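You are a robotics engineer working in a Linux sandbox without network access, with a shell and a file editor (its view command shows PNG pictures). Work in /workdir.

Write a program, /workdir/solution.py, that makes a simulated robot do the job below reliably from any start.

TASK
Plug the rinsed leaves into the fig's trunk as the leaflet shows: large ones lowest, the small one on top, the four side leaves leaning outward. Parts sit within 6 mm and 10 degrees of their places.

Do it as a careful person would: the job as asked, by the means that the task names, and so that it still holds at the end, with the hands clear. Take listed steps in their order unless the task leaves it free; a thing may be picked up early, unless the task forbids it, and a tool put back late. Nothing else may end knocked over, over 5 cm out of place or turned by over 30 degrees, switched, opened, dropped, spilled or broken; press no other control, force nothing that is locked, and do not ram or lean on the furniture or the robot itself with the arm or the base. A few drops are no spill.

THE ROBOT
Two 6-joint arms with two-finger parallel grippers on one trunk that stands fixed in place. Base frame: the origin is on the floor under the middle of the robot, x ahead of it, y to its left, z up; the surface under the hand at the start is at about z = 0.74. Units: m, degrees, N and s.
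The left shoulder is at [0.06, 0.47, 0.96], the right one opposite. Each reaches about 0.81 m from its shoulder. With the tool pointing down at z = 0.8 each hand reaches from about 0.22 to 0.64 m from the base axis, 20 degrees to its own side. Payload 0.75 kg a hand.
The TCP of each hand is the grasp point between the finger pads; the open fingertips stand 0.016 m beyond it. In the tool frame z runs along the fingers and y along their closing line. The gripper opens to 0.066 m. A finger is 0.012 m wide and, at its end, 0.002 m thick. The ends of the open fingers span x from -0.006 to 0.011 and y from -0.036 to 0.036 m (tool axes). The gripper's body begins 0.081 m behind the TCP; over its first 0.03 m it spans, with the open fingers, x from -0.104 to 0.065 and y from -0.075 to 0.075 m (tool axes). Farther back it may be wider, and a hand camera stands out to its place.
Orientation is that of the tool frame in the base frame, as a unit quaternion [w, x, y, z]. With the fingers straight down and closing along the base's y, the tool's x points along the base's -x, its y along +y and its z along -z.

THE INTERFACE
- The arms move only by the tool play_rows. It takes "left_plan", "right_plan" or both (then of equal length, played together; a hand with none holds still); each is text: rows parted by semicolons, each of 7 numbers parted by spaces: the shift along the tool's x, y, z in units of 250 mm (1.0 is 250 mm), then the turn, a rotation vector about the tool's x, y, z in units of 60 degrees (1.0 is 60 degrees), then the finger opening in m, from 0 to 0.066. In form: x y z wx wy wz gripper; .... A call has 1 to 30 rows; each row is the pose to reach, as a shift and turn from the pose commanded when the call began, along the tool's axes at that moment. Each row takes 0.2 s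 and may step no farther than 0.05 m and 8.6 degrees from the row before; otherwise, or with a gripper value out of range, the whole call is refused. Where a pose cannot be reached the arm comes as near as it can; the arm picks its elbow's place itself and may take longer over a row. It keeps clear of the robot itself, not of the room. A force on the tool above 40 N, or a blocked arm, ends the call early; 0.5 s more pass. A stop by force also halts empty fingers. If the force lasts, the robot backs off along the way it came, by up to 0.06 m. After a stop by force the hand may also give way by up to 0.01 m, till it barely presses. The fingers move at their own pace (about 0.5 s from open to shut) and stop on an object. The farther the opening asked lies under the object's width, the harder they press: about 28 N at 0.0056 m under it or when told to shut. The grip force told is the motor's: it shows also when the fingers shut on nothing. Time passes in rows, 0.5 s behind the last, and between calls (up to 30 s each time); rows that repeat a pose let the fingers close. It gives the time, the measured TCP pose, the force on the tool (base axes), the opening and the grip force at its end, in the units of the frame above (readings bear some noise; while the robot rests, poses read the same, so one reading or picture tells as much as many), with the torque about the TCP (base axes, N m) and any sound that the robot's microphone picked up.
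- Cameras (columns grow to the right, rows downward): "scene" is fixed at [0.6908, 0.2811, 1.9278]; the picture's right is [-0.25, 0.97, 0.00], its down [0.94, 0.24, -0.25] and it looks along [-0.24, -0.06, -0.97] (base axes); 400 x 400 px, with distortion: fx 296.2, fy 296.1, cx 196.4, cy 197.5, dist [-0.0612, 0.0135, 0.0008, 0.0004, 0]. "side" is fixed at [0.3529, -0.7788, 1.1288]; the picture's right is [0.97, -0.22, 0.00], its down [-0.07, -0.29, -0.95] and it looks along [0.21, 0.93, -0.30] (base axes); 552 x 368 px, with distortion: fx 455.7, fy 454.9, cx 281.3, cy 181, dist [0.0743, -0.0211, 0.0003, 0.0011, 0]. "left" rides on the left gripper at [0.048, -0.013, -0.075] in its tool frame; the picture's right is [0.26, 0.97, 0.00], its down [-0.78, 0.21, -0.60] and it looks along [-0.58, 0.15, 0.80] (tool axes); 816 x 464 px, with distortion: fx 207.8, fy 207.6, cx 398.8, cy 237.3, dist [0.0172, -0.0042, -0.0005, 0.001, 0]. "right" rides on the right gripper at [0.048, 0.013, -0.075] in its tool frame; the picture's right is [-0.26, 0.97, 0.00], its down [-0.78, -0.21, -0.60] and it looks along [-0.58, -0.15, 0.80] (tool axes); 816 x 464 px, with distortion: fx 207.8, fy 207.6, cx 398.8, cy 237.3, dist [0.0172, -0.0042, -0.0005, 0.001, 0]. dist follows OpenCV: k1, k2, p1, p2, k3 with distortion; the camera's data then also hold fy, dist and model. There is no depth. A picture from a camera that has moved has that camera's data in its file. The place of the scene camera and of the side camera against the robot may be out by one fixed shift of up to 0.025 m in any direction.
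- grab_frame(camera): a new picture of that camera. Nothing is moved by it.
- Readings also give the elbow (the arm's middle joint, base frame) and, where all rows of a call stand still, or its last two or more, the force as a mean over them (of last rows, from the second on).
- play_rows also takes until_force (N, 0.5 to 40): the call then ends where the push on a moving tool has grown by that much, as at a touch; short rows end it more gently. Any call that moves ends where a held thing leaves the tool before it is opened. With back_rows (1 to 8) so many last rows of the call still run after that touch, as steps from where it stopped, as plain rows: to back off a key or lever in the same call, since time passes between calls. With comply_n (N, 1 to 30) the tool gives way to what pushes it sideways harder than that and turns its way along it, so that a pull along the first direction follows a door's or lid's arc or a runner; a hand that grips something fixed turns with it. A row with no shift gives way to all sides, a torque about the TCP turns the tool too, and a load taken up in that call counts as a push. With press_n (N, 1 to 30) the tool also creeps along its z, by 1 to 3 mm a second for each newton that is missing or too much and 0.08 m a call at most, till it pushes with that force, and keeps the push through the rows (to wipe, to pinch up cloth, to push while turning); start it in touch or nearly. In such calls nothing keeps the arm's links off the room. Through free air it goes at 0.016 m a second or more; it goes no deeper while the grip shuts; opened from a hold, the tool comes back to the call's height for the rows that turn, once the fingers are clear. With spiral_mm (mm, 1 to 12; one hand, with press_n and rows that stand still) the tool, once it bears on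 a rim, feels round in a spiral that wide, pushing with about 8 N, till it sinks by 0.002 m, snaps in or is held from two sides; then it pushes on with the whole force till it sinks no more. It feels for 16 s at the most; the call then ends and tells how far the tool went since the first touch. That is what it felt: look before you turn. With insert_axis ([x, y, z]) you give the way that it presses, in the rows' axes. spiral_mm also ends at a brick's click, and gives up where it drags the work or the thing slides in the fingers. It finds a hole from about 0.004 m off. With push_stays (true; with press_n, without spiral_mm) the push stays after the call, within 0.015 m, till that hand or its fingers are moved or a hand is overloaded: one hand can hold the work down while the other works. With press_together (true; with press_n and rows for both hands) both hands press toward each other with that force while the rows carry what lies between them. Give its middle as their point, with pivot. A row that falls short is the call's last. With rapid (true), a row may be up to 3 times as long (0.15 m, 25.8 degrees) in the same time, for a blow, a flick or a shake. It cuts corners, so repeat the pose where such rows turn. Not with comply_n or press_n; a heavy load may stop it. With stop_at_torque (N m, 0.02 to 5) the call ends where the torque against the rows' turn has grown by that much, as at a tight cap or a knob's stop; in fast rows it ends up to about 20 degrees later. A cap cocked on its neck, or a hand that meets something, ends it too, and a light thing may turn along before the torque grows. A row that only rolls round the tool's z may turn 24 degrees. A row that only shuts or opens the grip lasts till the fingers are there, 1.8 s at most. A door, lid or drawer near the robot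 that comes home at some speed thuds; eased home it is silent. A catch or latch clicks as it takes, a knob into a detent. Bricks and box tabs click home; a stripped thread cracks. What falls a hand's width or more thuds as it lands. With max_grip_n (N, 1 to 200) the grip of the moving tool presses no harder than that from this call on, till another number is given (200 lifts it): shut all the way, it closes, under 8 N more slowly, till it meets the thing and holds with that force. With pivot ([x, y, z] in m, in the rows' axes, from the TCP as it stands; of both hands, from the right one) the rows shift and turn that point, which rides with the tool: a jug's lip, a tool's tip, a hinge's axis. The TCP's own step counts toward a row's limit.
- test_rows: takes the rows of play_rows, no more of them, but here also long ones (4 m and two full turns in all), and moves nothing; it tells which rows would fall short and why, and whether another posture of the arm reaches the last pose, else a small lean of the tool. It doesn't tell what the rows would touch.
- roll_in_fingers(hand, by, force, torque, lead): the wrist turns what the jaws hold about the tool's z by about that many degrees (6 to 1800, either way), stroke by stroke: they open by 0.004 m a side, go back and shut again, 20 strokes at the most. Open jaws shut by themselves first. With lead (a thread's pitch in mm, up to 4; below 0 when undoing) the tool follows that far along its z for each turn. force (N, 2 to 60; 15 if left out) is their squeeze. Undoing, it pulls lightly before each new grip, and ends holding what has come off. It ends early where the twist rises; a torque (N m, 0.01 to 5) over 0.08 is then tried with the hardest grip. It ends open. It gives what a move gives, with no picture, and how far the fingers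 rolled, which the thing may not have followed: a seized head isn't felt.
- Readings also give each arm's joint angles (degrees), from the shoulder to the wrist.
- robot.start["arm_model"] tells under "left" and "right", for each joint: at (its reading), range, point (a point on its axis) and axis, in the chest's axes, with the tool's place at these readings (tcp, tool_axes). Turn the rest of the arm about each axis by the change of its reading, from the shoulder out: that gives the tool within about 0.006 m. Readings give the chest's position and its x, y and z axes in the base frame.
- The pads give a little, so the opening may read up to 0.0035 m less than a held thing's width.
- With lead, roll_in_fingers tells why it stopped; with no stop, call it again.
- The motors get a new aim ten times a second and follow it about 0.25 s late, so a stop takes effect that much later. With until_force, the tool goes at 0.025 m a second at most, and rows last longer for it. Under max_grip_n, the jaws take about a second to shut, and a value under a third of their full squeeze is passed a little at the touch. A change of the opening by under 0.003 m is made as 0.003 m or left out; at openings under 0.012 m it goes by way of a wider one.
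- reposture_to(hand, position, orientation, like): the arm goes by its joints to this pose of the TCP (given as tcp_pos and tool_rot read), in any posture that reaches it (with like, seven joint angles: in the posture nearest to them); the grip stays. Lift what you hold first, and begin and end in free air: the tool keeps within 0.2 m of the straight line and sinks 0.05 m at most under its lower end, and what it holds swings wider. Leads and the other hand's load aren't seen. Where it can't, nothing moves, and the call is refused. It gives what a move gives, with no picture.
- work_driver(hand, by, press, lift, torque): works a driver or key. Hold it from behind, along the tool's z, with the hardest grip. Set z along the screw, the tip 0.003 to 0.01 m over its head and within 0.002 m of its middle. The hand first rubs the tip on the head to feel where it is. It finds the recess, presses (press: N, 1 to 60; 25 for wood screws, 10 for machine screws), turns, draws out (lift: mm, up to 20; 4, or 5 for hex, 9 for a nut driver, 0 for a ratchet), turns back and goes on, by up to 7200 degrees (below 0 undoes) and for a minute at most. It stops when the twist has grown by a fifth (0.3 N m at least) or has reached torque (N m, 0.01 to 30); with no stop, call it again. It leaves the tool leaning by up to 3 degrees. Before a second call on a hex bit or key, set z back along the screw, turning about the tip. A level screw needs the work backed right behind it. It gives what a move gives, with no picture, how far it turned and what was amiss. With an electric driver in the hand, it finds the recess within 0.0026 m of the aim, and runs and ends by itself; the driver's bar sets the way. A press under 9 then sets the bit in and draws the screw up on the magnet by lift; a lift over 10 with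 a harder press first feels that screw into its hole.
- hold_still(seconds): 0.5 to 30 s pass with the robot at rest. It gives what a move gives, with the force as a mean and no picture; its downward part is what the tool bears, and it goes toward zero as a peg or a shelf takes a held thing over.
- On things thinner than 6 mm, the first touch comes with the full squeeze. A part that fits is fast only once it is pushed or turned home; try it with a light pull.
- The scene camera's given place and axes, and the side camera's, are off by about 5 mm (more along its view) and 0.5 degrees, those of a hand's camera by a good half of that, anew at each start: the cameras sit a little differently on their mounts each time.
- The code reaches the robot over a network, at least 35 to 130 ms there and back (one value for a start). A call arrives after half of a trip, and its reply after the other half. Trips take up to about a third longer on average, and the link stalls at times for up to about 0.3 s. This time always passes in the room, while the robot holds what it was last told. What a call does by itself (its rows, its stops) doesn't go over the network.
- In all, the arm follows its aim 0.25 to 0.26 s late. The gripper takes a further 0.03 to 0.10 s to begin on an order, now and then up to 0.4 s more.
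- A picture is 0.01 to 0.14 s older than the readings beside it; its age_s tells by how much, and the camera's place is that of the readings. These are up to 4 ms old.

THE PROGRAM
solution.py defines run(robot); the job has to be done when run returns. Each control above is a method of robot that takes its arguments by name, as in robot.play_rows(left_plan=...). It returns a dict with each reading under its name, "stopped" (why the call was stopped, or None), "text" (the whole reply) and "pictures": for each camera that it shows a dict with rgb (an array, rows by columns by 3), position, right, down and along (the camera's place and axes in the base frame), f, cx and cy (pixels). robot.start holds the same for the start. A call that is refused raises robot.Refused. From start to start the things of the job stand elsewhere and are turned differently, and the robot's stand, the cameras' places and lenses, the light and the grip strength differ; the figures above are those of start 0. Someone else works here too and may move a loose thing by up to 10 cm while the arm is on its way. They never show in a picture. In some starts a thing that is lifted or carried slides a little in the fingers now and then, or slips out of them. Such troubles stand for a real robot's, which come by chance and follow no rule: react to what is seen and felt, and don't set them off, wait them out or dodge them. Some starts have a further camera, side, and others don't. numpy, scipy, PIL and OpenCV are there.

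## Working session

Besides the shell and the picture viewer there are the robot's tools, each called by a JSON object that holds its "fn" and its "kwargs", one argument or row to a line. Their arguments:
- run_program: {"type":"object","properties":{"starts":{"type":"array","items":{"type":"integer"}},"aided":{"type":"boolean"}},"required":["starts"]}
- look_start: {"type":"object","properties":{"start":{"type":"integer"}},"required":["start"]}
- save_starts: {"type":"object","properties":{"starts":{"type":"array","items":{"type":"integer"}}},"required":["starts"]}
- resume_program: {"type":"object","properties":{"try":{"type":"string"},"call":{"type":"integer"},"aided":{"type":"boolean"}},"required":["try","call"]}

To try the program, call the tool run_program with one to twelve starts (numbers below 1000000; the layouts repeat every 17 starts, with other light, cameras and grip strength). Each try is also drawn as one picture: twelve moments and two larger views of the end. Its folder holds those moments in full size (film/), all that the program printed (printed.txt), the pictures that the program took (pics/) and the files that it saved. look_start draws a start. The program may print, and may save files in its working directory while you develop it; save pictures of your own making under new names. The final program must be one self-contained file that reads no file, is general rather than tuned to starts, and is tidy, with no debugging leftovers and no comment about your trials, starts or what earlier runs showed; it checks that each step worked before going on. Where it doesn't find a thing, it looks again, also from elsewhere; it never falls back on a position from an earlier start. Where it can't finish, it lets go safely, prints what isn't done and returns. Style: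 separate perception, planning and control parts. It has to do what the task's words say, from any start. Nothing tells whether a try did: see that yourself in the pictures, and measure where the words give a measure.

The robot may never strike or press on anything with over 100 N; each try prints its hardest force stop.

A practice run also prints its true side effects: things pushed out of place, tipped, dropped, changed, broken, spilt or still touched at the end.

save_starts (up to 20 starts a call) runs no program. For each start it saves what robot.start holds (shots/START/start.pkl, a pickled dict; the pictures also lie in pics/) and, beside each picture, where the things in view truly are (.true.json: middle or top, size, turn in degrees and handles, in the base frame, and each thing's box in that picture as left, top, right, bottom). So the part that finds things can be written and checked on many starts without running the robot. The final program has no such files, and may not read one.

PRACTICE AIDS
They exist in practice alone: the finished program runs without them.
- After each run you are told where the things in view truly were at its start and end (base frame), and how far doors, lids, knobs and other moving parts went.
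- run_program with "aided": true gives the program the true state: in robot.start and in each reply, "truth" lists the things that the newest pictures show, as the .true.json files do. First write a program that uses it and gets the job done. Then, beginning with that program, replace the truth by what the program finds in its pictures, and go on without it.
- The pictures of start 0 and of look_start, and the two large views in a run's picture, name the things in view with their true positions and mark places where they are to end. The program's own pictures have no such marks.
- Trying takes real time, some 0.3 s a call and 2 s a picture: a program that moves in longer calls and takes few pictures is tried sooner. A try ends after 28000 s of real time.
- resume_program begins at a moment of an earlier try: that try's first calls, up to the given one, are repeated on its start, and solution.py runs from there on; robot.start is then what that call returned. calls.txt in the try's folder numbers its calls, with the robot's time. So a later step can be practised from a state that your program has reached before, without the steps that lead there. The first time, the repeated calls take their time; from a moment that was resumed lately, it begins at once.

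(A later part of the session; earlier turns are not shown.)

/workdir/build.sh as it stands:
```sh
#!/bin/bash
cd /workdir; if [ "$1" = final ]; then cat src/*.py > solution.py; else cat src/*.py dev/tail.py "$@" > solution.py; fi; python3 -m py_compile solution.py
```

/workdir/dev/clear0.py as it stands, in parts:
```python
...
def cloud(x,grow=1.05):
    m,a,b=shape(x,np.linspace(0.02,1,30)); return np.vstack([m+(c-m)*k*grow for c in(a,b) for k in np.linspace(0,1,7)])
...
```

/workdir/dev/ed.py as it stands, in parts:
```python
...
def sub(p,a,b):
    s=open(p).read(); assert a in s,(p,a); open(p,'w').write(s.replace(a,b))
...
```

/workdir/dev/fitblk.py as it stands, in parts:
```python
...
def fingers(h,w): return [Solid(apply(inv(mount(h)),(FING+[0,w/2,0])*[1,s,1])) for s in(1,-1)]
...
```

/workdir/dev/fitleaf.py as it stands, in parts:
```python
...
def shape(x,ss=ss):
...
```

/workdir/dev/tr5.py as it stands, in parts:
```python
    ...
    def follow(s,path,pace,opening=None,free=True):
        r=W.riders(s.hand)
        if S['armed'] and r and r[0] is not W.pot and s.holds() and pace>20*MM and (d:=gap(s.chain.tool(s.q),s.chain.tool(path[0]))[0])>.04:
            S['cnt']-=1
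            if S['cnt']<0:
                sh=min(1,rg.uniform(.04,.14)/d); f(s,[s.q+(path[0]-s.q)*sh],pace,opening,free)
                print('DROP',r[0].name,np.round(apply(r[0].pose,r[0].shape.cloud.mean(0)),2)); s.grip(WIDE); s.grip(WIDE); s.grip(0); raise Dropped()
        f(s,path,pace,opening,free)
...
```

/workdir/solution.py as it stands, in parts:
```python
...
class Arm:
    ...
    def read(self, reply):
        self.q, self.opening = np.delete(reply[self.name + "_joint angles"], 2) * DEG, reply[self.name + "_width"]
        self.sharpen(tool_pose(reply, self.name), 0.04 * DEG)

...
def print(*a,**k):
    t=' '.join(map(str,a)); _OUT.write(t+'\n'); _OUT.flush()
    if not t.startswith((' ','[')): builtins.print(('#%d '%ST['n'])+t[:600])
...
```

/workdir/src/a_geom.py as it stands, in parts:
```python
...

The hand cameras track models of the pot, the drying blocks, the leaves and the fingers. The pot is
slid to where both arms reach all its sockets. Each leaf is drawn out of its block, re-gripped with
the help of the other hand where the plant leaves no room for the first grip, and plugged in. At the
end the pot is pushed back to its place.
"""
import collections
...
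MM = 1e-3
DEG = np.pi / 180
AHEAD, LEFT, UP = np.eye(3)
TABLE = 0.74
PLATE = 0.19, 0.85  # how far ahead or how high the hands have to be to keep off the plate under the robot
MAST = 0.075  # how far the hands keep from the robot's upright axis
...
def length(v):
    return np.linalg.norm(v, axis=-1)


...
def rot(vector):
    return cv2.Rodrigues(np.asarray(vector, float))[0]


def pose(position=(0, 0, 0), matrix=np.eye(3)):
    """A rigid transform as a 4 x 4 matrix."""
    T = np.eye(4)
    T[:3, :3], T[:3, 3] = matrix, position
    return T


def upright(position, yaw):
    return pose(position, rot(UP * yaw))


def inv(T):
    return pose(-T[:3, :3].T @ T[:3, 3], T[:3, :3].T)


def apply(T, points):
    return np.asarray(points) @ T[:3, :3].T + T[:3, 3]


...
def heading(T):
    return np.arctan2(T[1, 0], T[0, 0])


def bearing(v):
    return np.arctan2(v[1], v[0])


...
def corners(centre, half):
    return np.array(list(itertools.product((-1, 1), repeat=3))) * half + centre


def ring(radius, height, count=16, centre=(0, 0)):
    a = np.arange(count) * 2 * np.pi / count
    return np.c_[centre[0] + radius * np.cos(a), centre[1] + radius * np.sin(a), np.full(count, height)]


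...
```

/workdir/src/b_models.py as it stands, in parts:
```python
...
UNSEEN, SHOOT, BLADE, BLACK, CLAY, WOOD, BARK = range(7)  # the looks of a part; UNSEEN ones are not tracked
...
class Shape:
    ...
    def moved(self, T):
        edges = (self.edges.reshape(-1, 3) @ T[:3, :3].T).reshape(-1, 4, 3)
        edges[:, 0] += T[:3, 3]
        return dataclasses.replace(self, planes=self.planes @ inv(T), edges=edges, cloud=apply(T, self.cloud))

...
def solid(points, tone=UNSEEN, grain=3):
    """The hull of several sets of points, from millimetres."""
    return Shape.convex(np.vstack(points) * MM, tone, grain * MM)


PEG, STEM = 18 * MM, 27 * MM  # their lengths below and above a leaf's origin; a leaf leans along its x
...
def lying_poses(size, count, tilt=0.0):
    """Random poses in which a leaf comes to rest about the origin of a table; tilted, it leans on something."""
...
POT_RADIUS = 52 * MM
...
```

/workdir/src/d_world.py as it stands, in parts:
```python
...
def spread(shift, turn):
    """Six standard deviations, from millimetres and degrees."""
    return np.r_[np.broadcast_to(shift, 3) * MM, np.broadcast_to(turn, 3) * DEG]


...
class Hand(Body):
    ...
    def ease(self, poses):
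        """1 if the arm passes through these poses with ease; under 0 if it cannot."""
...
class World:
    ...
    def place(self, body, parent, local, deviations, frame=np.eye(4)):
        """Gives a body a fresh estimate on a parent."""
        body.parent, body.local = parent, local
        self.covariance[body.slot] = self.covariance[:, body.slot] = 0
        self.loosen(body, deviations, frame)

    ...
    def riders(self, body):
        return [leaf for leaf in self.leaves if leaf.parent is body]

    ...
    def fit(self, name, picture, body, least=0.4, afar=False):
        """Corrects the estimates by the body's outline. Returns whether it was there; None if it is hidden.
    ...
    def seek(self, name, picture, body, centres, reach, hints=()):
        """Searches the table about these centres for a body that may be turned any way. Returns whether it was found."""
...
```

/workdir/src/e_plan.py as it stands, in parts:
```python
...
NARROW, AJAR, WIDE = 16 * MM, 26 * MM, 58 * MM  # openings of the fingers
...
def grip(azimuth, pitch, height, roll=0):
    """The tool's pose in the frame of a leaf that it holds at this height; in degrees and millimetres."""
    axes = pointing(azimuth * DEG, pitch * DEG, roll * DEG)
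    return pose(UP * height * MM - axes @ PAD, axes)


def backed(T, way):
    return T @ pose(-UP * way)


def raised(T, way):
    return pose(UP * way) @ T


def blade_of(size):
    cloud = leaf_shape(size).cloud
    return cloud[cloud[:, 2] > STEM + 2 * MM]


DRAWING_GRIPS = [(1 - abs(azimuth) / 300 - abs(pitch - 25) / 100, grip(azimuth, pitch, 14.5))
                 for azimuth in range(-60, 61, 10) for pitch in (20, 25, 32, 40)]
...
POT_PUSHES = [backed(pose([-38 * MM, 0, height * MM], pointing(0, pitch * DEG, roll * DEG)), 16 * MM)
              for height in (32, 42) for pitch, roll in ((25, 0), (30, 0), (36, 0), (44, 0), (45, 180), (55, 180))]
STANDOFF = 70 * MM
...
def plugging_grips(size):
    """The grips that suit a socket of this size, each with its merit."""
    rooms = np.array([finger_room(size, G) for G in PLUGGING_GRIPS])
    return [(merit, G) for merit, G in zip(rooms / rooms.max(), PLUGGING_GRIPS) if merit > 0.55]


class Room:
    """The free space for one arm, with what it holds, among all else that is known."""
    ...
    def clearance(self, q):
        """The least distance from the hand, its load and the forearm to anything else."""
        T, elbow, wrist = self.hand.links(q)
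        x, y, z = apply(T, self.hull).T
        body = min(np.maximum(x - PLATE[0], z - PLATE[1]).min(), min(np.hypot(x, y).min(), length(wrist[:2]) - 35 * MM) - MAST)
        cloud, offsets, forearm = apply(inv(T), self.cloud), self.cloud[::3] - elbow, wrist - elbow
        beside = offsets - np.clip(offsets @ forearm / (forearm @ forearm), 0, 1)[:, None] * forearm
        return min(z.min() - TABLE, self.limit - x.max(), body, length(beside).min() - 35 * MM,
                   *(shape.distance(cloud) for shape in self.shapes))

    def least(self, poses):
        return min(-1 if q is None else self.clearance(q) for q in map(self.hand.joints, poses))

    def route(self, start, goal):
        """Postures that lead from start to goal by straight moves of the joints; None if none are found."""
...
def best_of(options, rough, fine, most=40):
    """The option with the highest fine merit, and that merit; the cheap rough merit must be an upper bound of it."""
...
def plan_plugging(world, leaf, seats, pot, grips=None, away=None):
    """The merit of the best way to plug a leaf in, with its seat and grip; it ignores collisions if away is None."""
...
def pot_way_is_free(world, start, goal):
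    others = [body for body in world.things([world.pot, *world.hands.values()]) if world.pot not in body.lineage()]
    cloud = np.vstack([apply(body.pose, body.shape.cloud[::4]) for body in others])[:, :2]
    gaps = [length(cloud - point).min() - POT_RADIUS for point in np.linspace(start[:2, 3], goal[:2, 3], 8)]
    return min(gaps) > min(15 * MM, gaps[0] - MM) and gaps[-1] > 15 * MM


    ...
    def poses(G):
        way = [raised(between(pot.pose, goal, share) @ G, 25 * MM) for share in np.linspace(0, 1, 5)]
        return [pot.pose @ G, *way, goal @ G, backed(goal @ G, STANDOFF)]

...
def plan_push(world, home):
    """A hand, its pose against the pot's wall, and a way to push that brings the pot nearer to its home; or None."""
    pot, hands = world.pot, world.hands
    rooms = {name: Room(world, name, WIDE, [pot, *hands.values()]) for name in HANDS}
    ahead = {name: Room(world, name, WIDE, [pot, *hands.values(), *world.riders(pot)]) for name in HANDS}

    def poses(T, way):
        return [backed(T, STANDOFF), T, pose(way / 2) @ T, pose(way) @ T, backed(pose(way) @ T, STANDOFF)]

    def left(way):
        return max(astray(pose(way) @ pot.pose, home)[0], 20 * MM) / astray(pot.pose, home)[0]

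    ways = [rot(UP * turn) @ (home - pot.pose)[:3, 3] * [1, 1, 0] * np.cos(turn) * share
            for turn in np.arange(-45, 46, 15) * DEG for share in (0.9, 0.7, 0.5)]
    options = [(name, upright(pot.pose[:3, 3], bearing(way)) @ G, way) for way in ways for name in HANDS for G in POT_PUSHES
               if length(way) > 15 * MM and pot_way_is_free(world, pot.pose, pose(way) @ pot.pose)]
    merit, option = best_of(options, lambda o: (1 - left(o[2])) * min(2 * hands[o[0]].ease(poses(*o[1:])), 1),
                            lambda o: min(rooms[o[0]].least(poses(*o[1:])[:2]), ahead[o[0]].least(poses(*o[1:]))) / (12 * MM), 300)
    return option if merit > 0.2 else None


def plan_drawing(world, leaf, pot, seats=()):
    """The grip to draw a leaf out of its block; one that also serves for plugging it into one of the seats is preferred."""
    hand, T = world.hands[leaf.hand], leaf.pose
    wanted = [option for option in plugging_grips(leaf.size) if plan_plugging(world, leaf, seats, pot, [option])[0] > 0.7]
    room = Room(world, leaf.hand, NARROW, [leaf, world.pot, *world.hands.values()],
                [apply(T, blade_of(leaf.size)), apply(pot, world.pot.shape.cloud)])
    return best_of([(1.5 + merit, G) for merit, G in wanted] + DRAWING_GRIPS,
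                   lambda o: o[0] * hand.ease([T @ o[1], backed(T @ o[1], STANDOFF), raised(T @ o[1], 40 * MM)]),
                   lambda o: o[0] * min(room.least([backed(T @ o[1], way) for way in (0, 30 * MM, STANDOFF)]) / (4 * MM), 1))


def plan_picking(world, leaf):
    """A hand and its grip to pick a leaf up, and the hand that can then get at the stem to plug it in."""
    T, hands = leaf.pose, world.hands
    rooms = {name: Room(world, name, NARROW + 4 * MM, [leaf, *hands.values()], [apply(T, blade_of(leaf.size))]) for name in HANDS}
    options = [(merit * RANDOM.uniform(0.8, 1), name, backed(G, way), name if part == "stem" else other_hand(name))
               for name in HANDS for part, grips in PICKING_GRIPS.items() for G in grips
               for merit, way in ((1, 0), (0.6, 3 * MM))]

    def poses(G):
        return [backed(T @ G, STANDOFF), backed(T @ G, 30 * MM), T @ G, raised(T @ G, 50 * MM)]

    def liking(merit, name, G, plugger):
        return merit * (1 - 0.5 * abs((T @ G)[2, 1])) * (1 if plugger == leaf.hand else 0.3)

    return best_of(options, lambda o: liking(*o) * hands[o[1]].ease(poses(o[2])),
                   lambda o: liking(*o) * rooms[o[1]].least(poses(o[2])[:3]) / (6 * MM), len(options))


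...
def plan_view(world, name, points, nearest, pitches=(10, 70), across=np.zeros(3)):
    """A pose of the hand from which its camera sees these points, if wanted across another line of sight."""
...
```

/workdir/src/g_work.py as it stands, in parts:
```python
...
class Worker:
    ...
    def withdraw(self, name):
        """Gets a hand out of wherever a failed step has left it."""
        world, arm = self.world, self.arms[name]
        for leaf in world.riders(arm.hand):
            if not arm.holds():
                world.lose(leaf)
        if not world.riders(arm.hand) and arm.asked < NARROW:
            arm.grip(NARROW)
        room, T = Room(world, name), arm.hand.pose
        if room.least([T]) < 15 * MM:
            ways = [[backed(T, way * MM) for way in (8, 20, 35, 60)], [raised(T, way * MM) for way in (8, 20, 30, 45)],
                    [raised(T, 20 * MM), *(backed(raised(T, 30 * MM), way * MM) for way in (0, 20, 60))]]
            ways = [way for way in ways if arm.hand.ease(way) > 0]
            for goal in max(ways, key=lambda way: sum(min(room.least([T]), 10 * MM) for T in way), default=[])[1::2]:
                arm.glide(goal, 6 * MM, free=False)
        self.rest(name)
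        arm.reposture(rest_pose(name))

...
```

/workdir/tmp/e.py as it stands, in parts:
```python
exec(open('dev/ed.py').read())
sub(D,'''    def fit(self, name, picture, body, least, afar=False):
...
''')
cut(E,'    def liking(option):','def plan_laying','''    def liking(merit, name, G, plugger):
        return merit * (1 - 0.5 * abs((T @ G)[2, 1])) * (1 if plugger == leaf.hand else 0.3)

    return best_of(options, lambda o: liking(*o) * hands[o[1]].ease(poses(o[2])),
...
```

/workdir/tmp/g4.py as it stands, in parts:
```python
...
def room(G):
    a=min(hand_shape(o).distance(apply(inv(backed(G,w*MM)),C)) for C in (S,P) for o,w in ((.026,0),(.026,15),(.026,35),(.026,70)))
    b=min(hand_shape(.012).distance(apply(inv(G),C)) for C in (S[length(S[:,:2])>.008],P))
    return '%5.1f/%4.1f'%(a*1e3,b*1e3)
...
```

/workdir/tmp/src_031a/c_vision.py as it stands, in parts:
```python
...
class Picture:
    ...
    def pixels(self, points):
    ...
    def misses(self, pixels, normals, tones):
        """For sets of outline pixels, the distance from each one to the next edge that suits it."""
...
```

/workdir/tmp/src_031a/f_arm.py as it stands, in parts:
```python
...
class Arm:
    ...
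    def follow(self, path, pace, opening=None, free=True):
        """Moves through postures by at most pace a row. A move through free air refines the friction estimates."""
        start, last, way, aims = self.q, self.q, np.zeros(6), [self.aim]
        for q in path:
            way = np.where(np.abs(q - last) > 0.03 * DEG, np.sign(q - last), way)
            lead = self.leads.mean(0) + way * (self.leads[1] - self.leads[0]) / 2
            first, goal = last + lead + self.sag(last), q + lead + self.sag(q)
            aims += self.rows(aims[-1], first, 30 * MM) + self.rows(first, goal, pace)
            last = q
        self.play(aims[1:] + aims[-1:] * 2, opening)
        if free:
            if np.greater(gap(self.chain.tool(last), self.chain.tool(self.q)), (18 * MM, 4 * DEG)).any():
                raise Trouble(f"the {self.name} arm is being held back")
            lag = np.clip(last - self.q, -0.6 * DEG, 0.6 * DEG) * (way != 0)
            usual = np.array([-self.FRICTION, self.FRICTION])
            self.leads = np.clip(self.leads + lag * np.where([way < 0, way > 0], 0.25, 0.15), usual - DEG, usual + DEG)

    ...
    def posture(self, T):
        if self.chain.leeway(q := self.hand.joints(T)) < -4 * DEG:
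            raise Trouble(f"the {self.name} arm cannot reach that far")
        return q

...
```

View /workdir/runs/032_start71/film.png

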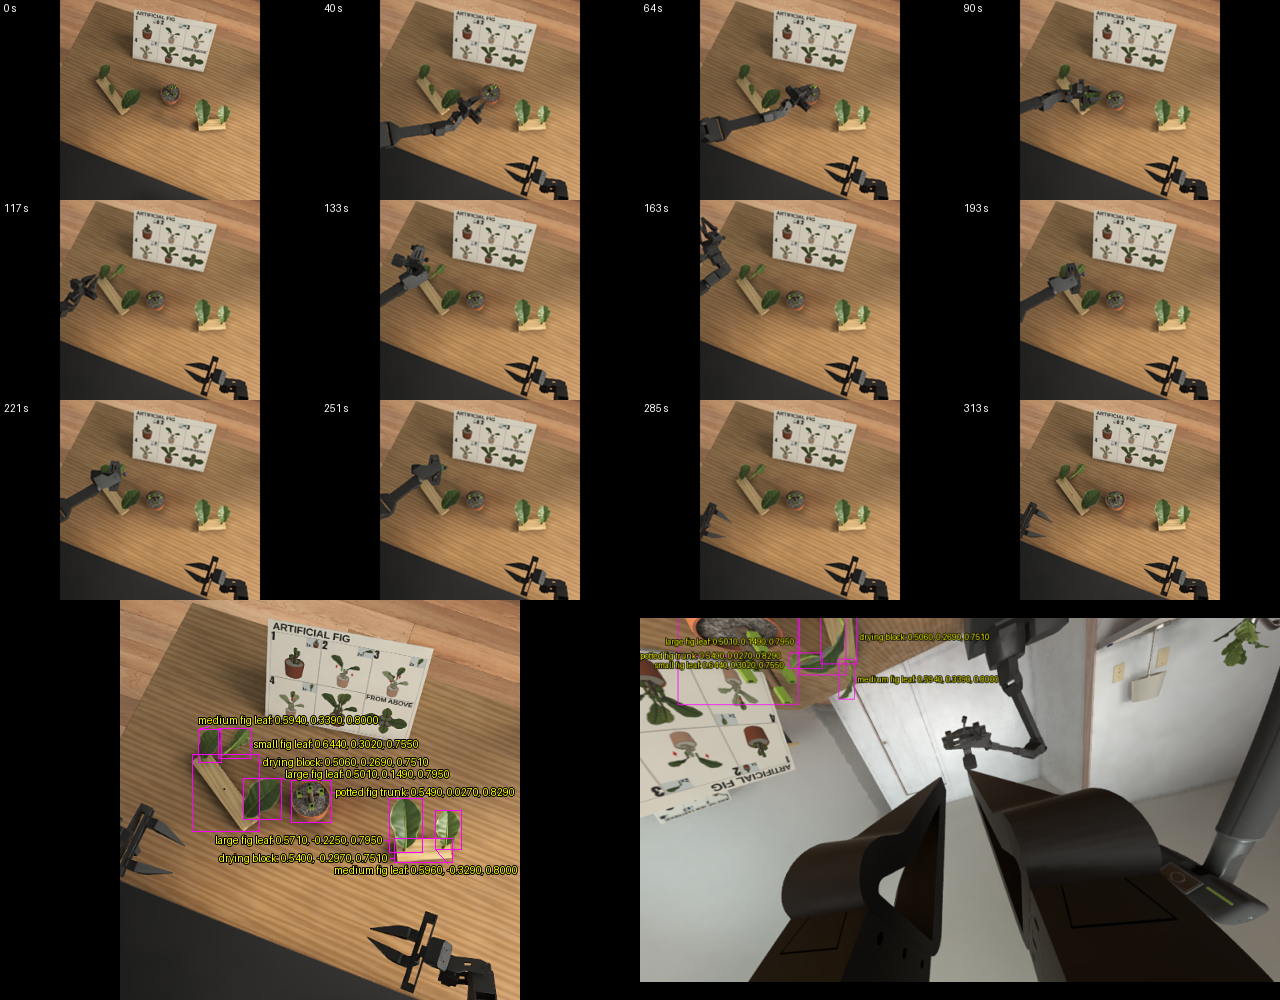

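```bash
cd /workdir; sed -n 225,345p runs/032_start73/trace.txt | cut -c1-150 | grep -v -E "rest|withdraw"; cat dev/show.py dev/full.py
```

```text
[c154 t319 r344 cpu94] survey 
   #53 s sees pot: True n135 s0.72 m0 [ 0.  -0.  -0.1 -0.  -0.   0. ]
   #53 s sees long block: True n203 s0.91 m0 [-0.   0.1  0.1  0.  -0.   0. ]
   #53 s sees short block: True n166 s0.89 m0 [ 0.   0.   0.1 -0.  -0.   0. ]
[c155 t319 r345 cpu94] plant medium leaf of the long block
[c155 t319 r345 cpu94] pick_up medium leaf of the long block
[c155 t319 r345 cpu94] find_fallen medium leaf of the long block
   #54 s sees medium leaf: True n56 s0.88 WIDE(0.75) m0 [ 8.1  6.7  4.1  4.3 -6.9 -2.2]
 [c156 t319 r372 cpu111] view right
   #55 r sees medium leaf: True n159 s0.95 m0 [-0.2  0.1  0.  -0.3 -0.3 -0.3]
 [c158 t341 r383 cpu114] take left medium leaf of the long block medium leaf of the long block
 [c158 t341 r383 cpu114] travel left
   #56 l sees medium leaf: False n110 s0.49 m3 [14.5  0.4  8.   3.5  0.2 -1.8]
Trying again: the medium leaf of the long block is not where it was expected
[c160 t347 r386 cpu115] recover 
[c166 t358 r391 cpu115] survey 
   #57 s sees pot: True n135 s0.76 m0 [ 0.  -0.  -0.1 -0.   0.   0. ]
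   #57 s sees long block: True n205 s0.92 m0 [-0.   0.   0.1  0.  -0.   0. ]
   #57 s sees short block: True n171 s0.86 m0 [-0.   0.   0.1 -0.  -0.   0. ]
[c167 t358 r392 cpu115] plant medium leaf of the long block
[c167 t358 r392 cpu115] pick_up medium leaf of the long block
[c167 t358 r392 cpu115] find_fallen medium leaf of the long block
   #58 s sees medium leaf: True n64 s0.86 m0 [-4.5 -1.   1.9 -0.4  3.7  0.4]
 [c168 t358 r416 cpu134] view left
   #59 l sees medium leaf: True n145 s0.86 m0 [-2.5  0.3  1.3  1.2  2.2  1.4]
 [c170 t382 r429 cpu137] take left medium leaf of the long block medium leaf of the long block
 [c170 t382 r429 cpu137] travel left
   #60 l sees medium leaf: False n135 s0.40 m12 [22.3  3.5  0.2  3.9 -9.9  1. ]
Trying again: the medium leaf of the long block is not where it was expected
[c172 t390 r435 cpu137] recover 
[c177 t397 r438 cpu137] survey 
   #61 s sees pot: True n133 s0.77 m0 [ 0.  -0.  -0.1 -0.   0.   0. ]
   #61 s sees long block: True n205 s0.92 m0 [-0.   0.   0.1  0.  -0.   0. ]
   #61 s sees short block: True n172 s0.89 m0 [-0.  0.  0. -0. -0.  0.]
[c178 t397 r439 cpu137] plant medium leaf of the long block
[c178 t397 r439 cpu137] pick_up medium leaf of the long block
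[c178 t397 r439 cpu137] find_fallen medium leaf of the long block
   #62 s sees medium leaf: True n56 s0.91 m0 [-5.7 -1.1  1.4 -0.4  4.4  0.4]
 [c179 t397 r463 cpu156] view left
   #63 l sees medium leaf: True n160 s0.80 m0 [ 1.   1.1 -0.3  0.3 -3.  -1.8]
 [c182 t428 r480 cpu160] take left medium leaf of the long block medium leaf of the long block
 [c182 t428 r480 cpu160] travel left
   #64 l sees medium leaf: True n123 s0.54 m8 [23.2  5.3  1.5  5.3 -7.6  2.5]
    glide l [ 0.3  1.9 -2.2  0.3] F [ 1. -1. -4.]
    settle [ 0.3  1.9 -2.2  0.3] x1 [ 0.4 -0.2 -0.3  0.7]
   #65 l sees medium leaf: False n128 s0.38 m4 [-1.9  1.9 -0.7  1.2  0.3 -1.3]
Trying again: the medium leaf of the long block is not where it was expected
[c188 t444 r490 cpu160] recover 
[c193 t452 r495 cpu160] survey 
   #66 s sees pot: True n135 s0.78 m0 [ 0.  -0.  -0.1 -0.   0.   0. ]
   #66 s sees long block: True n206 s0.91 m0 [-0.   0.   0.1  0.  -0.   0. ]
   #66 s sees short block: True n172 s0.87 m0 [ 0.  0.  0. -0. -0. -0.]
[c194 t452 r495 cpu161] plant medium leaf of the long block
[c194 t452 r495 cpu161] pick_up medium leaf of the long block
[c194 t452 r495 cpu161] find_fallen medium leaf of the long block
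   #67 s sees medium leaf: True n57 s0.83 m1 [ 7.   1.9  2.7 -0.6 -5.2 -4.1]
 [c195 t452 r517 cpu180] view left
   #68 l sees medium leaf: True n151 s0.83 m0 [ 2.6  0.8 -1.4 -0.3 -1.9 -2. ]
[c198 t482 r539 cpu186] shove medium leaf of the long block left
 [c198 t482 r539 cpu186] travel left
   #69 l sees medium leaf: True n19 s0.79 m1 [-3.5 -5.8 -5.   1.7 -1.2 -0.7]
    glide l [-1.1  0.2 -0.4  0.2] F [-4.  6.  3.]
    glide l [-1.2  1.2 -1.2  0.5] F [-4.  5.  1.]
    glide l [-0.4  1.4 -5.1  0.6] F [ 1. -1. -5.]
[c205 t516 r560 cpu187] survey 
   #70 s sees pot: True n133 s0.73 m0 [-0. -0. -0. -0. -0.  0.]
   #70 s sees long block: True n205 s0.92 m0 [-0.   0.   0.1  0.  -0.   0. ]
   #70 s sees short block: True n173 s0.88 m0 [ 0. -0.  0. -0. -0.  0.]
[c206 t516 r561 cpu187] plant medium leaf of the long block
[c206 t516 r561 cpu187] pick_up medium leaf of the long block
[c206 t516 r561 cpu187] find_fallen medium leaf of the long block
   #71 s sees medium leaf: True n61 s0.82 m0 [ 1.2  0.1 -0.8  0.1 -1.5  0.2]
 [c207 t516 r585 cpu208] view left
   #72 l sees medium leaf: True n161 s0.91 m0 [ 2.6 -2.9  0.  -2.3 -1.9  1.7]
 [c209 t542 r598 cpu211] take right medium leaf of the long block medium leaf of the long block
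 [c209 t542 r598 cpu211] travel right
   #73 r sees medium leaf: True n124 s0.95 m1 [-4.8 -4.9 -2.  -1.9 -0.1 -1.6]
    glide r [-0.6  0.1 -0.3  0.3] F [-4. -6.  2.]
   #74 r sees medium leaf: True n127 s0.96 m0 [ 0.8  0.2  0.3 -0.1 -0.1 -0.1]
    glide r [-1.  -0.9  0.1  0.2] F [-2. -4.  2.]
   #75 r sees medium leaf: True n129 s0.93 m1 [ 0.8  0.1 -0.5  0.2 -0.2 -0.1]
    glide r [-0.2  0.2 -1.5  0.2] F [-4. -6.  4.]
   #76 r sees medium leaf: True n126 s0.93 m1 [ 1.2 -0.2  0.1  0.2 -0.1  0. ]
    settle [-1.4 -1.1 -2.   0.4] x3 [-0.4 -0.6 -0.5  1.1]
   #77 r sees medium leaf: True n128 s0.95 m1 [ 1.2  0.4 -0.1  0.1 -0.2  0.1]
    settle [-1.1 -1.7 -1.3  1.2] x3 [-0.4 -0.1  0.3  1.3]
   #78 r sees medium leaf: True n126 s0.94 m0 [ 0.3  0.1  0.3  0.1 -0.1 -0. ]
    settle [-0.8 -1.4  0.1  1.2] x1 [-0.2  0.2 -0.   1.2]
    grip r 0 -> 0.0054
    glide r [-0.2 -1.5 -3.4  0.4] F [ 1.  1. -4.]
 [c229 t574 r621 cpu212] check_hold medium leaf of the long block
   #79 r sees medium leaf: True n79 s0.95 m1 [-0.1 -1.6 -0.   0.7 -2.7 -0.8]
[c230 t574 r622 cpu213] survey 
"""show.py RUN n[,n..] [scale] [half]: overlay of the logged fits"""
exec(open('/workdir/dev/off.py').read())
def load(run):
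    r,_,s=str(run).partition(':'); return pickle.load(open(glob.glob('/workdir/runs/%03d_start%s/log.pkl'%(int(r),s or '*'))[0],'rb'))
def pic_of(e): d=dict(e['pic']); d['rgb']=cv2.imdecode(d['rgb'],1); return Picture(d)
def world_at(e,key='state'):
    W=World(); S=e[key]; by={b.name:b for b in W.bodies}; W.covariance=S['P'].copy(); W.lost={by[k] for k in S['lost']}
    for b,(p,l,er,rd,h) in zip(W.bodies,S['b']):
        b.parent,b.local=by.get(p),l
        if er is not None: b.errors,b.readings=er,rd
        if h: b.hand=h
    for h in HANDS: W.hands[h].shape=hand_shape(round(S['open'][h],4))
    return W,by
if __name__=='__main__' and sys.argv[0].endswith('show.py'):
    L={e['n']:e for e in load(sys.argv[1])['log']}; s=float(sys.argv[3]) if len(sys.argv)>3 else 1.5; hw=int(sys.argv[4]) if len(sys.argv)>4 else 150; ims=[]
    for n in map(int,sys.argv[2].split(',')):
        e=L[n]; p=pic_of(e); sets=[(f[4],(255,0,255) if r else (255,255,0)) for _,r,f,_ in e['fits'] if f]
        if e['name']=='scene': crop=None
        else: crop=(405-hw,max(0,130-hw),405+hw,max(0,130-hw)+int(hw*1.7))
        im=draw(p,sets,None,s,.8) if crop is None else draw(p,sets,None,s,.8)[int(crop[1]*s):int(crop[3]*s),int(crop[0]*s):int(crop[2]*s)]
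        cv2.putText(im,f"{n} {e['name']}",(3,14),0,.5,(0,255,255),1); ims.append(im)
    mont(ims,max(1,1400//max(i.shape[1] for i in ims)),'/workdir/tmp/a.png')
exec(open('/workdir/dev/show.py').read().split("if __name__")[0])
L={e['n']:e for e in load(sys.argv[1])['log']}; s=float(sys.argv[3]) if len(sys.argv)>3 else .85
ims=[draw(pic_of(L[n]),[(f[4],(255,0,255) if r else (255,255,0)) for _,r,f,_ in L[n]['fits'] if f],None,s,.7) for n in map(int,sys.argv[2].split(','))]
mont(ims,max(1,1400//max(i.shape[1] for i in ims)),'/workdir/tmp/a.png')
```

```bash
cd /workdir; python3 dev/full.py 32:73 55,56,59,60,68,72 .8
```

```text
(no output)
```

View /workdir/tmp/a.png

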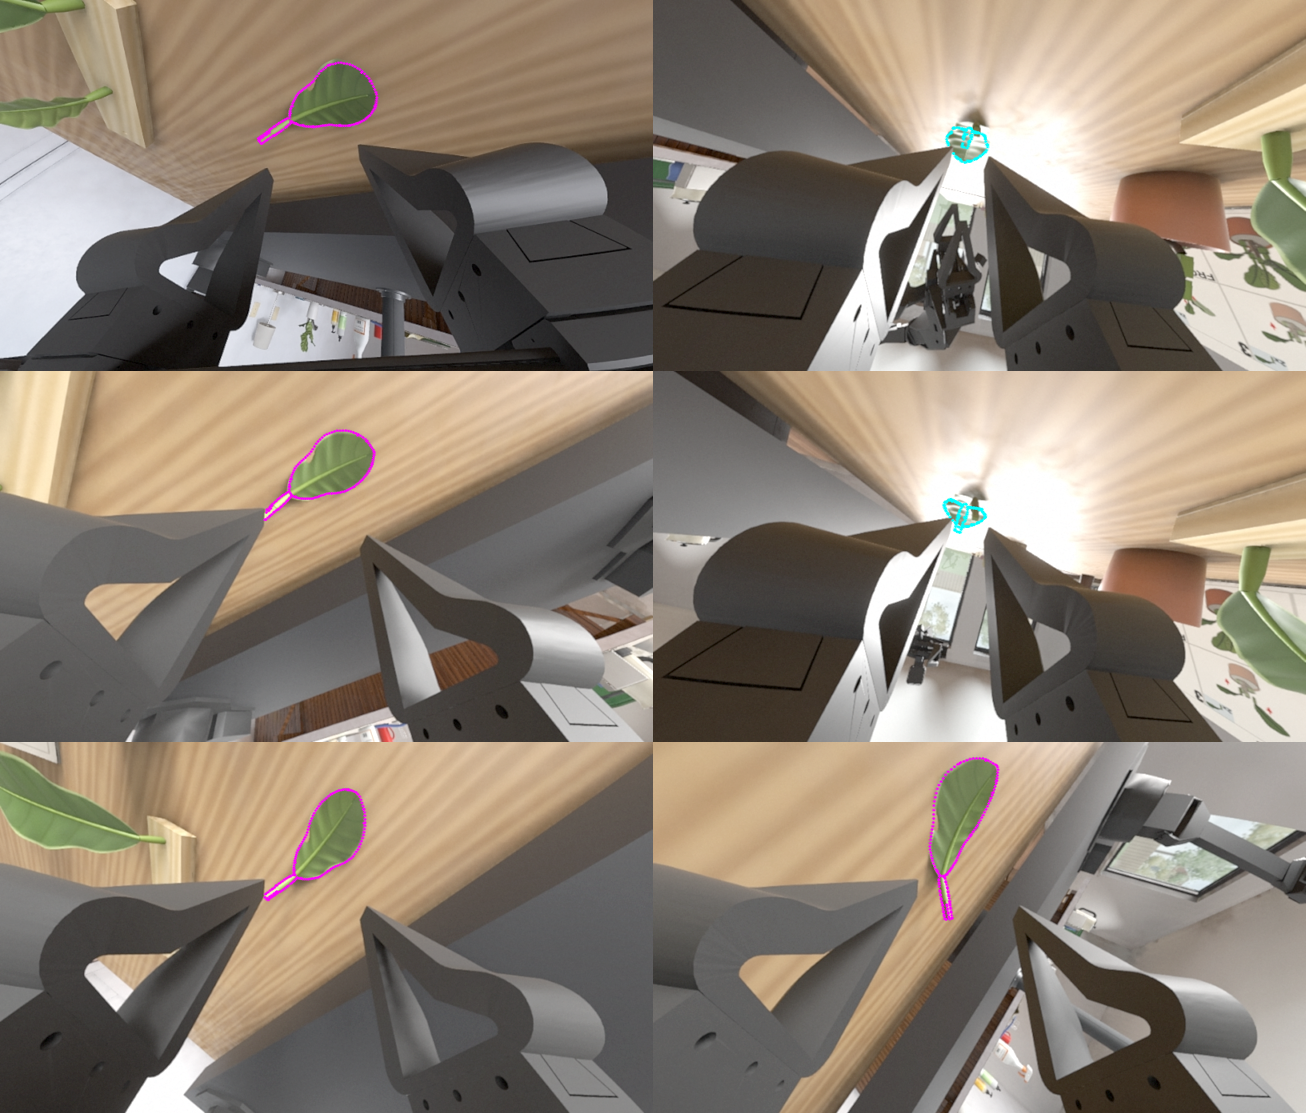

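```bash
cd /workdir; cp -r src tmp/src_032; ./build.sh final; awk 'length>120{print FILENAME": "FNR": "length}' src/*.py | wc -l; awk 'length>120{print FILENAME":"FNR": "$0}' src/*.py
python3 - <<'E'
import ast,re,collections
s=open('solution.py').read(); t=ast.parse(s)
names=collections.Counter(re.findall(r'\w+',s))
for n in ast.walk(t):
    if isinstance(n,(ast.FunctionDef,ast.ClassDef)) and names[n.name]<2: print('unused def',n.name)
    if isinstance(n,ast.Name) and isinstance(n.ctx,ast.Store) and names[n.id]<2: print('unused name',n.id)
    if isinstance(n,ast.Attribute) and isinstance(n.ctx,ast.Store) and names[n.attr]<2: print('unused attr',n.attr)
    if isinstance(n,ast.FunctionDef):
        st={x.id for x in ast.walk(n) if isinstance(x,ast.Name) and isinstance(x.ctx,ast.Store)}|{a.arg for a in n.args.args}
        ld={x.id for x in ast.walk(n) if isinstance(x,ast.Name) and isinstance(x.ctx,ast.Load)}
        u=st-ld-{'_','self'}
        if u: print(n.name,u)
    if isinstance(n,(ast.Import,ast.ImportFrom)):
        for a in n.names:
            if names[a.asname or a.name]<2: print('unused import',a.name)
E
```

```text
30
src/a_geom.py:160:         return np.array([self.sign * bearing(wrist), lift - kink, bend + kink, self.sign * np.arctan2(-M[1, 0], M[2, 0]),
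src/b_models.py:133:     parts = [solid([ring(44, 0, 36), ring(POT_RADIUS / MM, 80, 36)], CLAY, 8), solid([ring(7.9, 78), ring(6, 155)], BARK)]
src/b_models.py:137:         parts.append(solid([corners([0, 0, -25], [4, 4, 2]), corners([-6, 0, -30], 4), corners([-22, 0, -37], 4)]).moved(seat))
src/b_models.py:163:     housing = [(x, y, z) for x, z in ((-38, -103), (-38, -131), (-97, -95), (-107, -116), (-68, -135)) for y in (-24, 24)]
src/c_vision.py:150:         slopes = np.stack([self.picture.pixels(apply(T, self.points + 1e-5 * e)) - pixels for e in np.eye(3)], -1) / 1e-5
src/c_vision.py:157:         return 1 / (1 + (self.picture.misses(self.picture.pixels(seen), normals, self.tones) / scale) ** 2) @ self.weights
src/d_world.py:178:         """What may have befallen a body unseen: its new pose and deviations, and the gain in fit that makes this credible."""
src/d_world.py:243:             self.place(body, None, T, spread([shift, shift, 7], turn), inv(T) @ pose(apply(T, body.shape.cloud.mean(0))))
src/d_world.py:245:             self.place(body, None, upright([*T[:2, 3], TABLE], heading(T)), spread([shift, shift, 0.5], [0.3, 0.3, turn]))
src/d_world.py:266:         rests = lying_poses(body.size, 600, 12 * DEG) if leaf else [upright([0, 0, 0], yaw * DEG) for yaw in range(0, 360, 10)]
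src/d_world.py:279:         """Searches the table about these centres for a body that may be turned any way. Returns whether it was found."""
src/e_plan.py:39: POT_GRIPS = [grip(azimuth, pitch, height) for pitch, height in ((30, 167), (20, 167), (40, 167), (10, 167), (55, 167), (-12, 161))
src/e_plan.py:93:         body = min(np.maximum(x - PLATE[0], z - PLATE[1]).min(), min(np.hypot(x, y).min(), length(wrist[:2]) - 35 * MM) - MAST)
src/e_plan.py:197:     merits = [[plan_plugging(world, leaf, [seat], pot, away=gone + leaves[:k] if thorough else None)[0] for seat in seats]
src/e_plan.py:244:     return best_of(holds, lambda o: min(o[0], hands[o[1]].ease(poses(o[2]))), lambda o: rooms[o[1]].least(poses(o[2])) / (10 * MM))
src/e_plan.py:279:     options = [(name, upright(pot.pose[:3, 3], bearing(way)) @ G, way) for way in ways for name in HANDS for G in POT_PUSHES
src/e_plan.py:282:                             lambda o: min(rooms[o[0]].least(poses(*o[1:])[:2]), ahead[o[0]].least(poses(*o[1:]))) / (12 * MM), 300)
src/e_plan.py:287:     """The grip to draw a leaf out of its block; one that also serves for plugging it into one of the seats is preferred."""
src/e_plan.py:289:     wanted = [option for option in plugging_grips(leaf.size) if plan_plugging(world, leaf, seats, pot, [option])[0] > 0.7]
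src/e_plan.py:294:                    lambda o: o[0] * min(room.least([backed(T @ o[1], way) for way in (0, 30 * MM, STANDOFF)]) / (4 * MM), 1))
src/e_plan.py:300:     rooms = {name: Room(world, name, NARROW + 4 * MM, [leaf, *hands.values()], [apply(T, blade_of(leaf.size))]) for name in HANDS}
src/e_plan.py:316:     """A hand, its pose with the fingertips beside a fallen leaf, and the way to go to shove the leaf to a freer place."""
src/e_plan.py:348:     return best_of(options, lambda T: room.hand.ease([T, raised(T, STANDOFF)]) * (1 + 10 * (TABLE - (T @ leaf.local)[2, 3])),
src/f_arm.py:10:     """Drives one arm along joint paths, aiming past each joint's goal by as much as weight and friction hold it back."""
src/f_arm.py:116:                 change = np.linalg.solve((J * moving).T @ (J * moving) + np.eye(6) / (8 * DEG) ** 2, (J * moving).T @ error)
src/g_work.py:13:         self.tries, self.setbacks = collections.Counter(), 0  # for each thing; failed steps in a row, with no leaf taken up or lost
src/g_work.py:50:         if self.world.riders(self.world.hands[name]) or (T := plan_view(self.world, name, points, nearest, **wishes)) is None:
src/g_work.py:82:         if missing := [body for body in bodies if body in world.lost or world.fit("scene", picture, body, 0.55) is False]:
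src/g_work.py:88:             if not world.seek("scene", picture, body, [[0.5, 0]], [0.27, 0.5]) and (body is world.pot or world.riders(body)):
src/g_work.py:350:                 point, aim = apply(leaf.local, -UP * PEG), pot.pose @ seat @ pose(bias + spiral + UP * PEG) @ inv(leaf.local)
unused def run
liking {'name'}
follow {'start'}
```

```bash
cd /workdir; cat dev/ed.py; cat > tmp/e1.py <<'E'
exec(open('dev/ed.py').read())
sub(A,'''The hand cameras track models of the pot, the drying blocks, the leaves and the fingers. The pot is
slid to where both arms reach all its sockets. Each leaf is drawn out of its block, re-gripped with
the help of the other hand where the plant leaves no room for the first grip, and plugged in. At the
end the pot is pushed back to its place.
''','''The cameras track models of the pot, the drying blocks, the leaves and the fingers. If need be, the pot is
carried by its top socket to where the arms reach all its sockets. Each leaf, the large ones first, is drawn
out of its block, re-gripped with the help of the other hand where the plant leaves no room for the first
grip, and plugged in. A leaf that falls is sought and picked up again. At the end the pot is put back.
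''')
sub(A,'''        return np.array([self.sign * bearing(wrist), lift - kink, bend + kink, self.sign * np.arctan2(-M[1, 0], M[2, 0]),
                         -np.arccos(np.clip(M[0, 0], -1, 1)), self.sign * np.arctan2(-M[0, 1], -M[0, 2])])
''','''        return np.array([self.sign * bearing(wrist), lift - kink, bend + kink,
                         self.sign * np.arctan2(-M[1, 0], M[2, 0]), -np.arccos(np.clip(M[0, 0], -1, 1)),
                         self.sign * np.arctan2(-M[0, 1], -M[0, 2])])
''')
sub(B,'''    parts = [solid([ring(44, 0, 36), ring(POT_RADIUS / MM, 80, 36)], CLAY, 8), solid([ring(7.9, 78), ring(6, 155)], BARK)]
''','''    parts = [solid([ring(44, 0, 36), ring(POT_RADIUS / MM, 80, 36)], CLAY, 8),
             solid([ring(7.9, 78), ring(6, 155)], BARK)]
''')
sub(B,'''        parts.append(solid([corners([0, 0, -25], [4, 4, 2]), corners([-6, 0, -30], 4), corners([-22, 0, -37], 4)]).moved(seat))
''','''        branch = solid([corners([0, 0, -25], [4, 4, 2]), corners([-6, 0, -30], 4), corners([-22, 0, -37], 4)])
        parts.append(branch.moved(seat))
''')
sub(B,'''    housing = [(x, y, z) for x, z in ((-38, -103), (-38, -131), (-97, -95), (-107, -116), (-68, -135)) for y in (-24, 24)]
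''','''    housing = [(x, y, z) for x, z in ((-38, -103), (-38, -131), (-97, -95), (-107, -116), (-68, -135))
               for y in (-24, 24)]
''')
sub(C,'''        slopes = np.stack([self.picture.pixels(apply(T, self.points + 1e-5 * e)) - pixels for e in np.eye(3)], -1) / 1e-5
''','''        shifted = [self.picture.pixels(apply(T, self.points + 1e-5 * axis)) for axis in np.eye(3)]
        slopes = np.stack(shifted - pixels, -1) / 1e-5
''')
sub(C,'''        return 1 / (1 + (self.picture.misses(self.picture.pixels(seen), normals, self.tones) / scale) ** 2) @ self.weights
''','''        misses = self.picture.misses(self.picture.pixels(seen), normals, self.tones)
        return 1 / (1 + (misses / scale) ** 2) @ self.weights
''')
sub(D,'''"""What may have befallen a body unseen: its new pose and deviations, and the gain in fit that makes this credible."""''',
 '''"""What may have befallen a body unseen: its new pose and deviations, and the gain in fit needed as proof."""''')
sub(D,'''            self.place(body, None, T, spread([shift, shift, 7], turn), inv(T) @ pose(apply(T, body.shape.cloud.mean(0))))
        else:
            self.place(body, None, upright([*T[:2, 3], TABLE], heading(T)), spread([shift, shift, 0.5], [0.3, 0.3, turn]))
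''','''            middle = pose(apply(T, body.shape.cloud.mean(0)))
            self.place(body, None, T, spread([shift, shift, 7], turn), inv(T) @ middle)
        else:
            level = upright([*T[:2, 3], TABLE], heading(T))
            self.place(body, None, level, spread([shift, shift, 0.5], [0.3, 0.3, turn]))
''')
sub(D,'''        rests = lying_poses(body.size, 600, 12 * DEG) if leaf else [upright([0, 0, 0], yaw * DEG) for yaw in range(0, 360, 10)]
''','''        turned = [upright([0, 0, 0], yaw * DEG) for yaw in range(0, 360, 10)]
        rests = lying_poses(body.size, 600, 12 * DEG) if leaf else turned
''')
sub(D,'''"""Searches the table about these centres for a body that may be turned any way. Returns whether it was found."""''',
 '''"""Searches the table about these centres for a body that is turned any way. Returns whether it was found."""''')
sub(E,'''POT_GRIPS = [grip(azimuth, pitch, height) for pitch, height in ((30, 167), (20, 167), (40, 167), (10, 167), (55, 167), (-12, 161))
             for azimuth in range(0, 360, 90)]
''','''POT_GRIPS = [grip(azimuth, pitch, 167 if pitch > 0 else 161) for pitch in (30, 20, 40, 10, 55, -12)
             for azimuth in range(0, 360, 90)]
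''')
sub(E,'''        body = min(np.maximum(x - PLATE[0], z - PLATE[1]).min(), min(np.hypot(x, y).min(), length(wrist[:2]) - 35 * MM) - MAST)
''','''        plate = np.maximum(x - PLATE[0], z - PLATE[1]).min()
        mast = min(np.hypot(x, y).min(), length(wrist[:2]) - 35 * MM) - MAST
''')
sub(E,"self.limit - x.max(), body, length","self.limit - x.max(), plate, mast, length")
sub(E,'''    merits = [[plan_plugging(world, leaf, [seat], pot, away=gone + leaves[:k] if thorough else None)[0] for seat in seats]
              for k, leaf in enumerate(leaves)]
''','''    merits = [[plan_plugging(world, leaf, [seat], pot, away=gone + leaves[:k] if thorough else None)[0]
               for seat in seats] for k, leaf in enumerate(leaves)]
''')
sub(E,'''    return best_of(holds, lambda o: min(o[0], hands[o[1]].ease(poses(o[2]))), lambda o: rooms[o[1]].least(poses(o[2])) / (10 * MM))
''','''    return best_of(holds, lambda o: min(o[0], hands[o[1]].ease(poses(o[2]))),
                   lambda o: rooms[o[1]].least(poses(o[2])) / (10 * MM))
''')
sub(E,'''    ways = [rot(UP * turn) @ (home - pot.pose)''','''    def spare(name, T, way):
        return min(rooms[name].least(poses(T, way)[:2]), ahead[name].least(poses(T, way)))

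    ways = [rot(UP * turn) @ (home - pot.pose)''')
sub(E,'''    options = [(name, upright(pot.pose[:3, 3], bearing(way)) @ G, way) for way in ways for name in HANDS for G in POT_PUSHES
               if length(way) > 15 * MM and pot_way_is_free(world, pot.pose, pose(way) @ pot.pose)]
''','''    ways = [way for way in ways if length(way) > 15 * MM and pot_way_is_free(world, pot.pose, pose(way) @ pot.pose)]
    options = [(name, upright(pot.pose[:3, 3], bearing(way)) @ G, way)
               for way in ways for name in HANDS for G in POT_PUSHES]
''')
sub(E,'''lambda o: min(rooms[o[0]].least(poses(*o[1:])[:2]), ahead[o[0]].least(poses(*o[1:]))) / (12 * MM), 300)''','''lambda o: spare(*o) / (12 * MM), 300)''')
sub(E,'''    """The grip to draw a leaf out of its block; one that also serves for plugging it into one of the seats is preferred."""
    hand, T = world.hands[leaf.hand], leaf.pose
    wanted = [option for option in plugging_grips(leaf.size) if plan_plugging(world, leaf, seats, pot, [option])[0] > 0.7]
''','''    """The grip to draw a leaf out of its block; best one that also serves for plugging it into one of the seats."""
    hand, T = world.hands[leaf.hand], leaf.pose
    wanted = [(1.5 + merit, G) for merit, G in plugging_grips(leaf.size)
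              if plan_plugging(world, leaf, seats, pot, [(merit, G)])[0] > 0.7]
''')
sub(E,'''    return best_of([(1.5 + merit, G) for merit, G in wanted] + DRAWING_GRIPS,
                   lambda o: o[0] * hand.ease([T @ o[1], backed(T @ o[1], STANDOFF), raised(T @ o[1], 40 * MM)]),
                   lambda o: o[0] * min(room.least([backed(T @ o[1], way) for way in (0, 30 * MM, STANDOFF)]) / (4 * MM), 1))
''','''
    def spare(G):
        return room.least([backed(T @ G, way) for way in (0, 30 * MM, STANDOFF)])

    return best_of(wanted + DRAWING_GRIPS,
                   lambda o: o[0] * hand.ease([T @ o[1], backed(T @ o[1], STANDOFF), raised(T @ o[1], 40 * MM)]),
                   lambda o: o[0] * min(spare(o[1]) / (4 * MM), 1))
''')
sub(E,'''    T, hands = leaf.pose, world.hands
    rooms = {name: Room(world, name, NARROW + 4 * MM, [leaf, *hands.values()], [apply(T, blade_of(leaf.size))]) for name in HANDS}
''','''    T, hands, blade = leaf.pose, world.hands, apply(leaf.pose, blade_of(leaf.size))
    rooms = {name: Room(world, name, NARROW + 4 * MM, [leaf, *hands.values()], [blade]) for name in HANDS}
''')
sub(E,"    def liking(merit, name, G, plugger):\n","    def liking(option):\n        merit, _, G, plugger = option\n")
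sub(E,"lambda o: liking(*o) * hands","lambda o: liking(o) * hands")
sub(E,"lambda o: liking(*o) * rooms","lambda o: liking(o) * rooms")
sub(E,'''"""A hand, its pose with the fingertips beside a fallen leaf, and the way to go to shove the leaf to a freer place."""''',
 '''"""A hand, its pose with the fingertips beside a fallen leaf, and the way that shoves it to a freer place."""''')
sub(E,'''    return best_of(options, lambda T: room.hand.ease([T, raised(T, STANDOFF)]) * (1 + 10 * (TABLE - (T @ leaf.local)[2, 3])),
''','''    return best_of(options,
                   lambda T: room.hand.ease([T, raised(T, STANDOFF)]) * (1 + 10 * (TABLE - (T @ leaf.local)[2, 3])),
''')
sub(F,'''"""Drives one arm along joint paths, aiming past each joint's goal by as much as weight and friction hold it back."""''',
 '''"""Drives one arm along joint paths, aiming past each goal by as much as weight and friction hold it back."""''')
sub(F,'''                change = np.linalg.solve((J * moving).T @ (J * moving) + np.eye(6) / (8 * DEG) ** 2, (J * moving).T @ error)
                rest = length(error - J @ change)
                options.append((max(rest, 0.8), rest ** 2 + np.sum((J * moving * self.JITTER) ** 2), tuple(change)))
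''','''                used = J * moving
                change = np.linalg.solve(used.T @ used + np.eye(6) / (8 * DEG) ** 2, used.T @ error)
                rest = length(error - J @ change)
                options.append((max(rest, 0.8), rest ** 2 + np.sum((used * self.JITTER) ** 2), tuple(change)))
''')
sub(F,"        start, last, way, aims = self.q, self.q, np.zeros(6), [self.aim]\n","        last, way, aims = self.q, np.zeros(6), [self.aim]\n")
sub(G,'''        self.tries, self.setbacks = collections.Counter(), 0  # for each thing; failed steps in a row, with no leaf taken up or lost
''','''        self.tries = collections.Counter()  # for each thing
        self.setbacks = 0  # failed steps in a row in which no leaf was taken up or lost
''')
sub(G,'''        if self.world.riders(self.world.hands[name]) or (T := plan_view(self.world, name, points, nearest, **wishes)) is None:
            return False
        path = Room(self.world, name, WIDE).route(self.arms[name].q, self.arms[name].posture(T))
        if path:
            self.arms[name].follow(path, 30 * MM, WIDE)
''','''        world, arm = self.world, self.arms[name]
        if world.riders(arm.hand) or (T := plan_view(world, name, points, nearest, **wishes)) is None:
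            return False
        if path := Room(world, name, WIDE).route(arm.q, arm.posture(T)):
            arm.follow(path, 30 * MM, WIDE)
''')
sub(G,'''        if missing := [body for body in bodies if body in world.lost or world.fit("scene", picture, body, 0.55) is False]:
            if any([self.rest(name) for name in HANDS]):
                picture = self.picture("scene")
''','''        missing = [body for body in bodies if body in world.lost or world.fit("scene", picture, body, 0.55) is False]
        if missing and any([self.rest(name) for name in HANDS]):
            picture = self.picture("scene")
''')
sub(G,'''            if not world.seek("scene", picture, body, [[0.5, 0]], [0.27, 0.5]) and (body is world.pot or world.riders(body)):
''','''            needed = body is world.pot or world.riders(body)
            if not world.seek("scene", picture, body, [[0.5, 0]], [0.27, 0.5]) and needed:
''')
sub(G,'''                point, aim = apply(leaf.local, -UP * PEG), pot.pose @ seat @ pose(bias + spiral + UP * PEG) @ inv(leaf.local)
''','''                point = apply(leaf.local, -UP * PEG)
                aim = pot.pose @ seat @ pose(bias + spiral + UP * PEG) @ inv(leaf.local)
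''')
s=open(A).read().rstrip('\n')+'\n'; open(A,'w').write(s)
E
python3 tmp/e1.py; for f in src/*.py; do echo "$f: head $(head -3 $f | cut -c1-20 | tr '\n' '|') tail $(tail -2 $f | cut -c1-20| tr '\n' '|')"; done; awk 'length>120{print FILENAME":"FNR": "$0}' src/*.py
```

```text
import os; os.chdir('/workdir')
def sub(p,a,b):
    s=open(p).read(); assert a in s,(p,a); open(p,'w').write(s.replace(a,b))
def cut(p,a,b,new):
    s=open(p).read(); i=s.index(a); j=s.index(b,i) if b else len(s); open(p,'w').write(s[:i]+new+s[j:])
A,B,C,D,E,F,G=['src/'+n for n in sorted(os.listdir('src')) if n.endswith('.py')][:7]
src/a_geom.py: head """Plugs five artifi||The cameras track mo| tail             return -|        return min(n|
src/b_models.py: head |# ==================|| tail     return Shape.uni||
src/c_vision.py: head |# ==================|| tail         return step,||
src/d_world.py: head |# ==================|| tail         self.place(b|        return False|
src/e_plan.py: head |# ==================|| tail     return option[1]||
src/f_arm.py: head |# ==================|| tail         self.play([s||
src/g_work.py: head |# ==================|| tail         if not worke|            print("N|
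```

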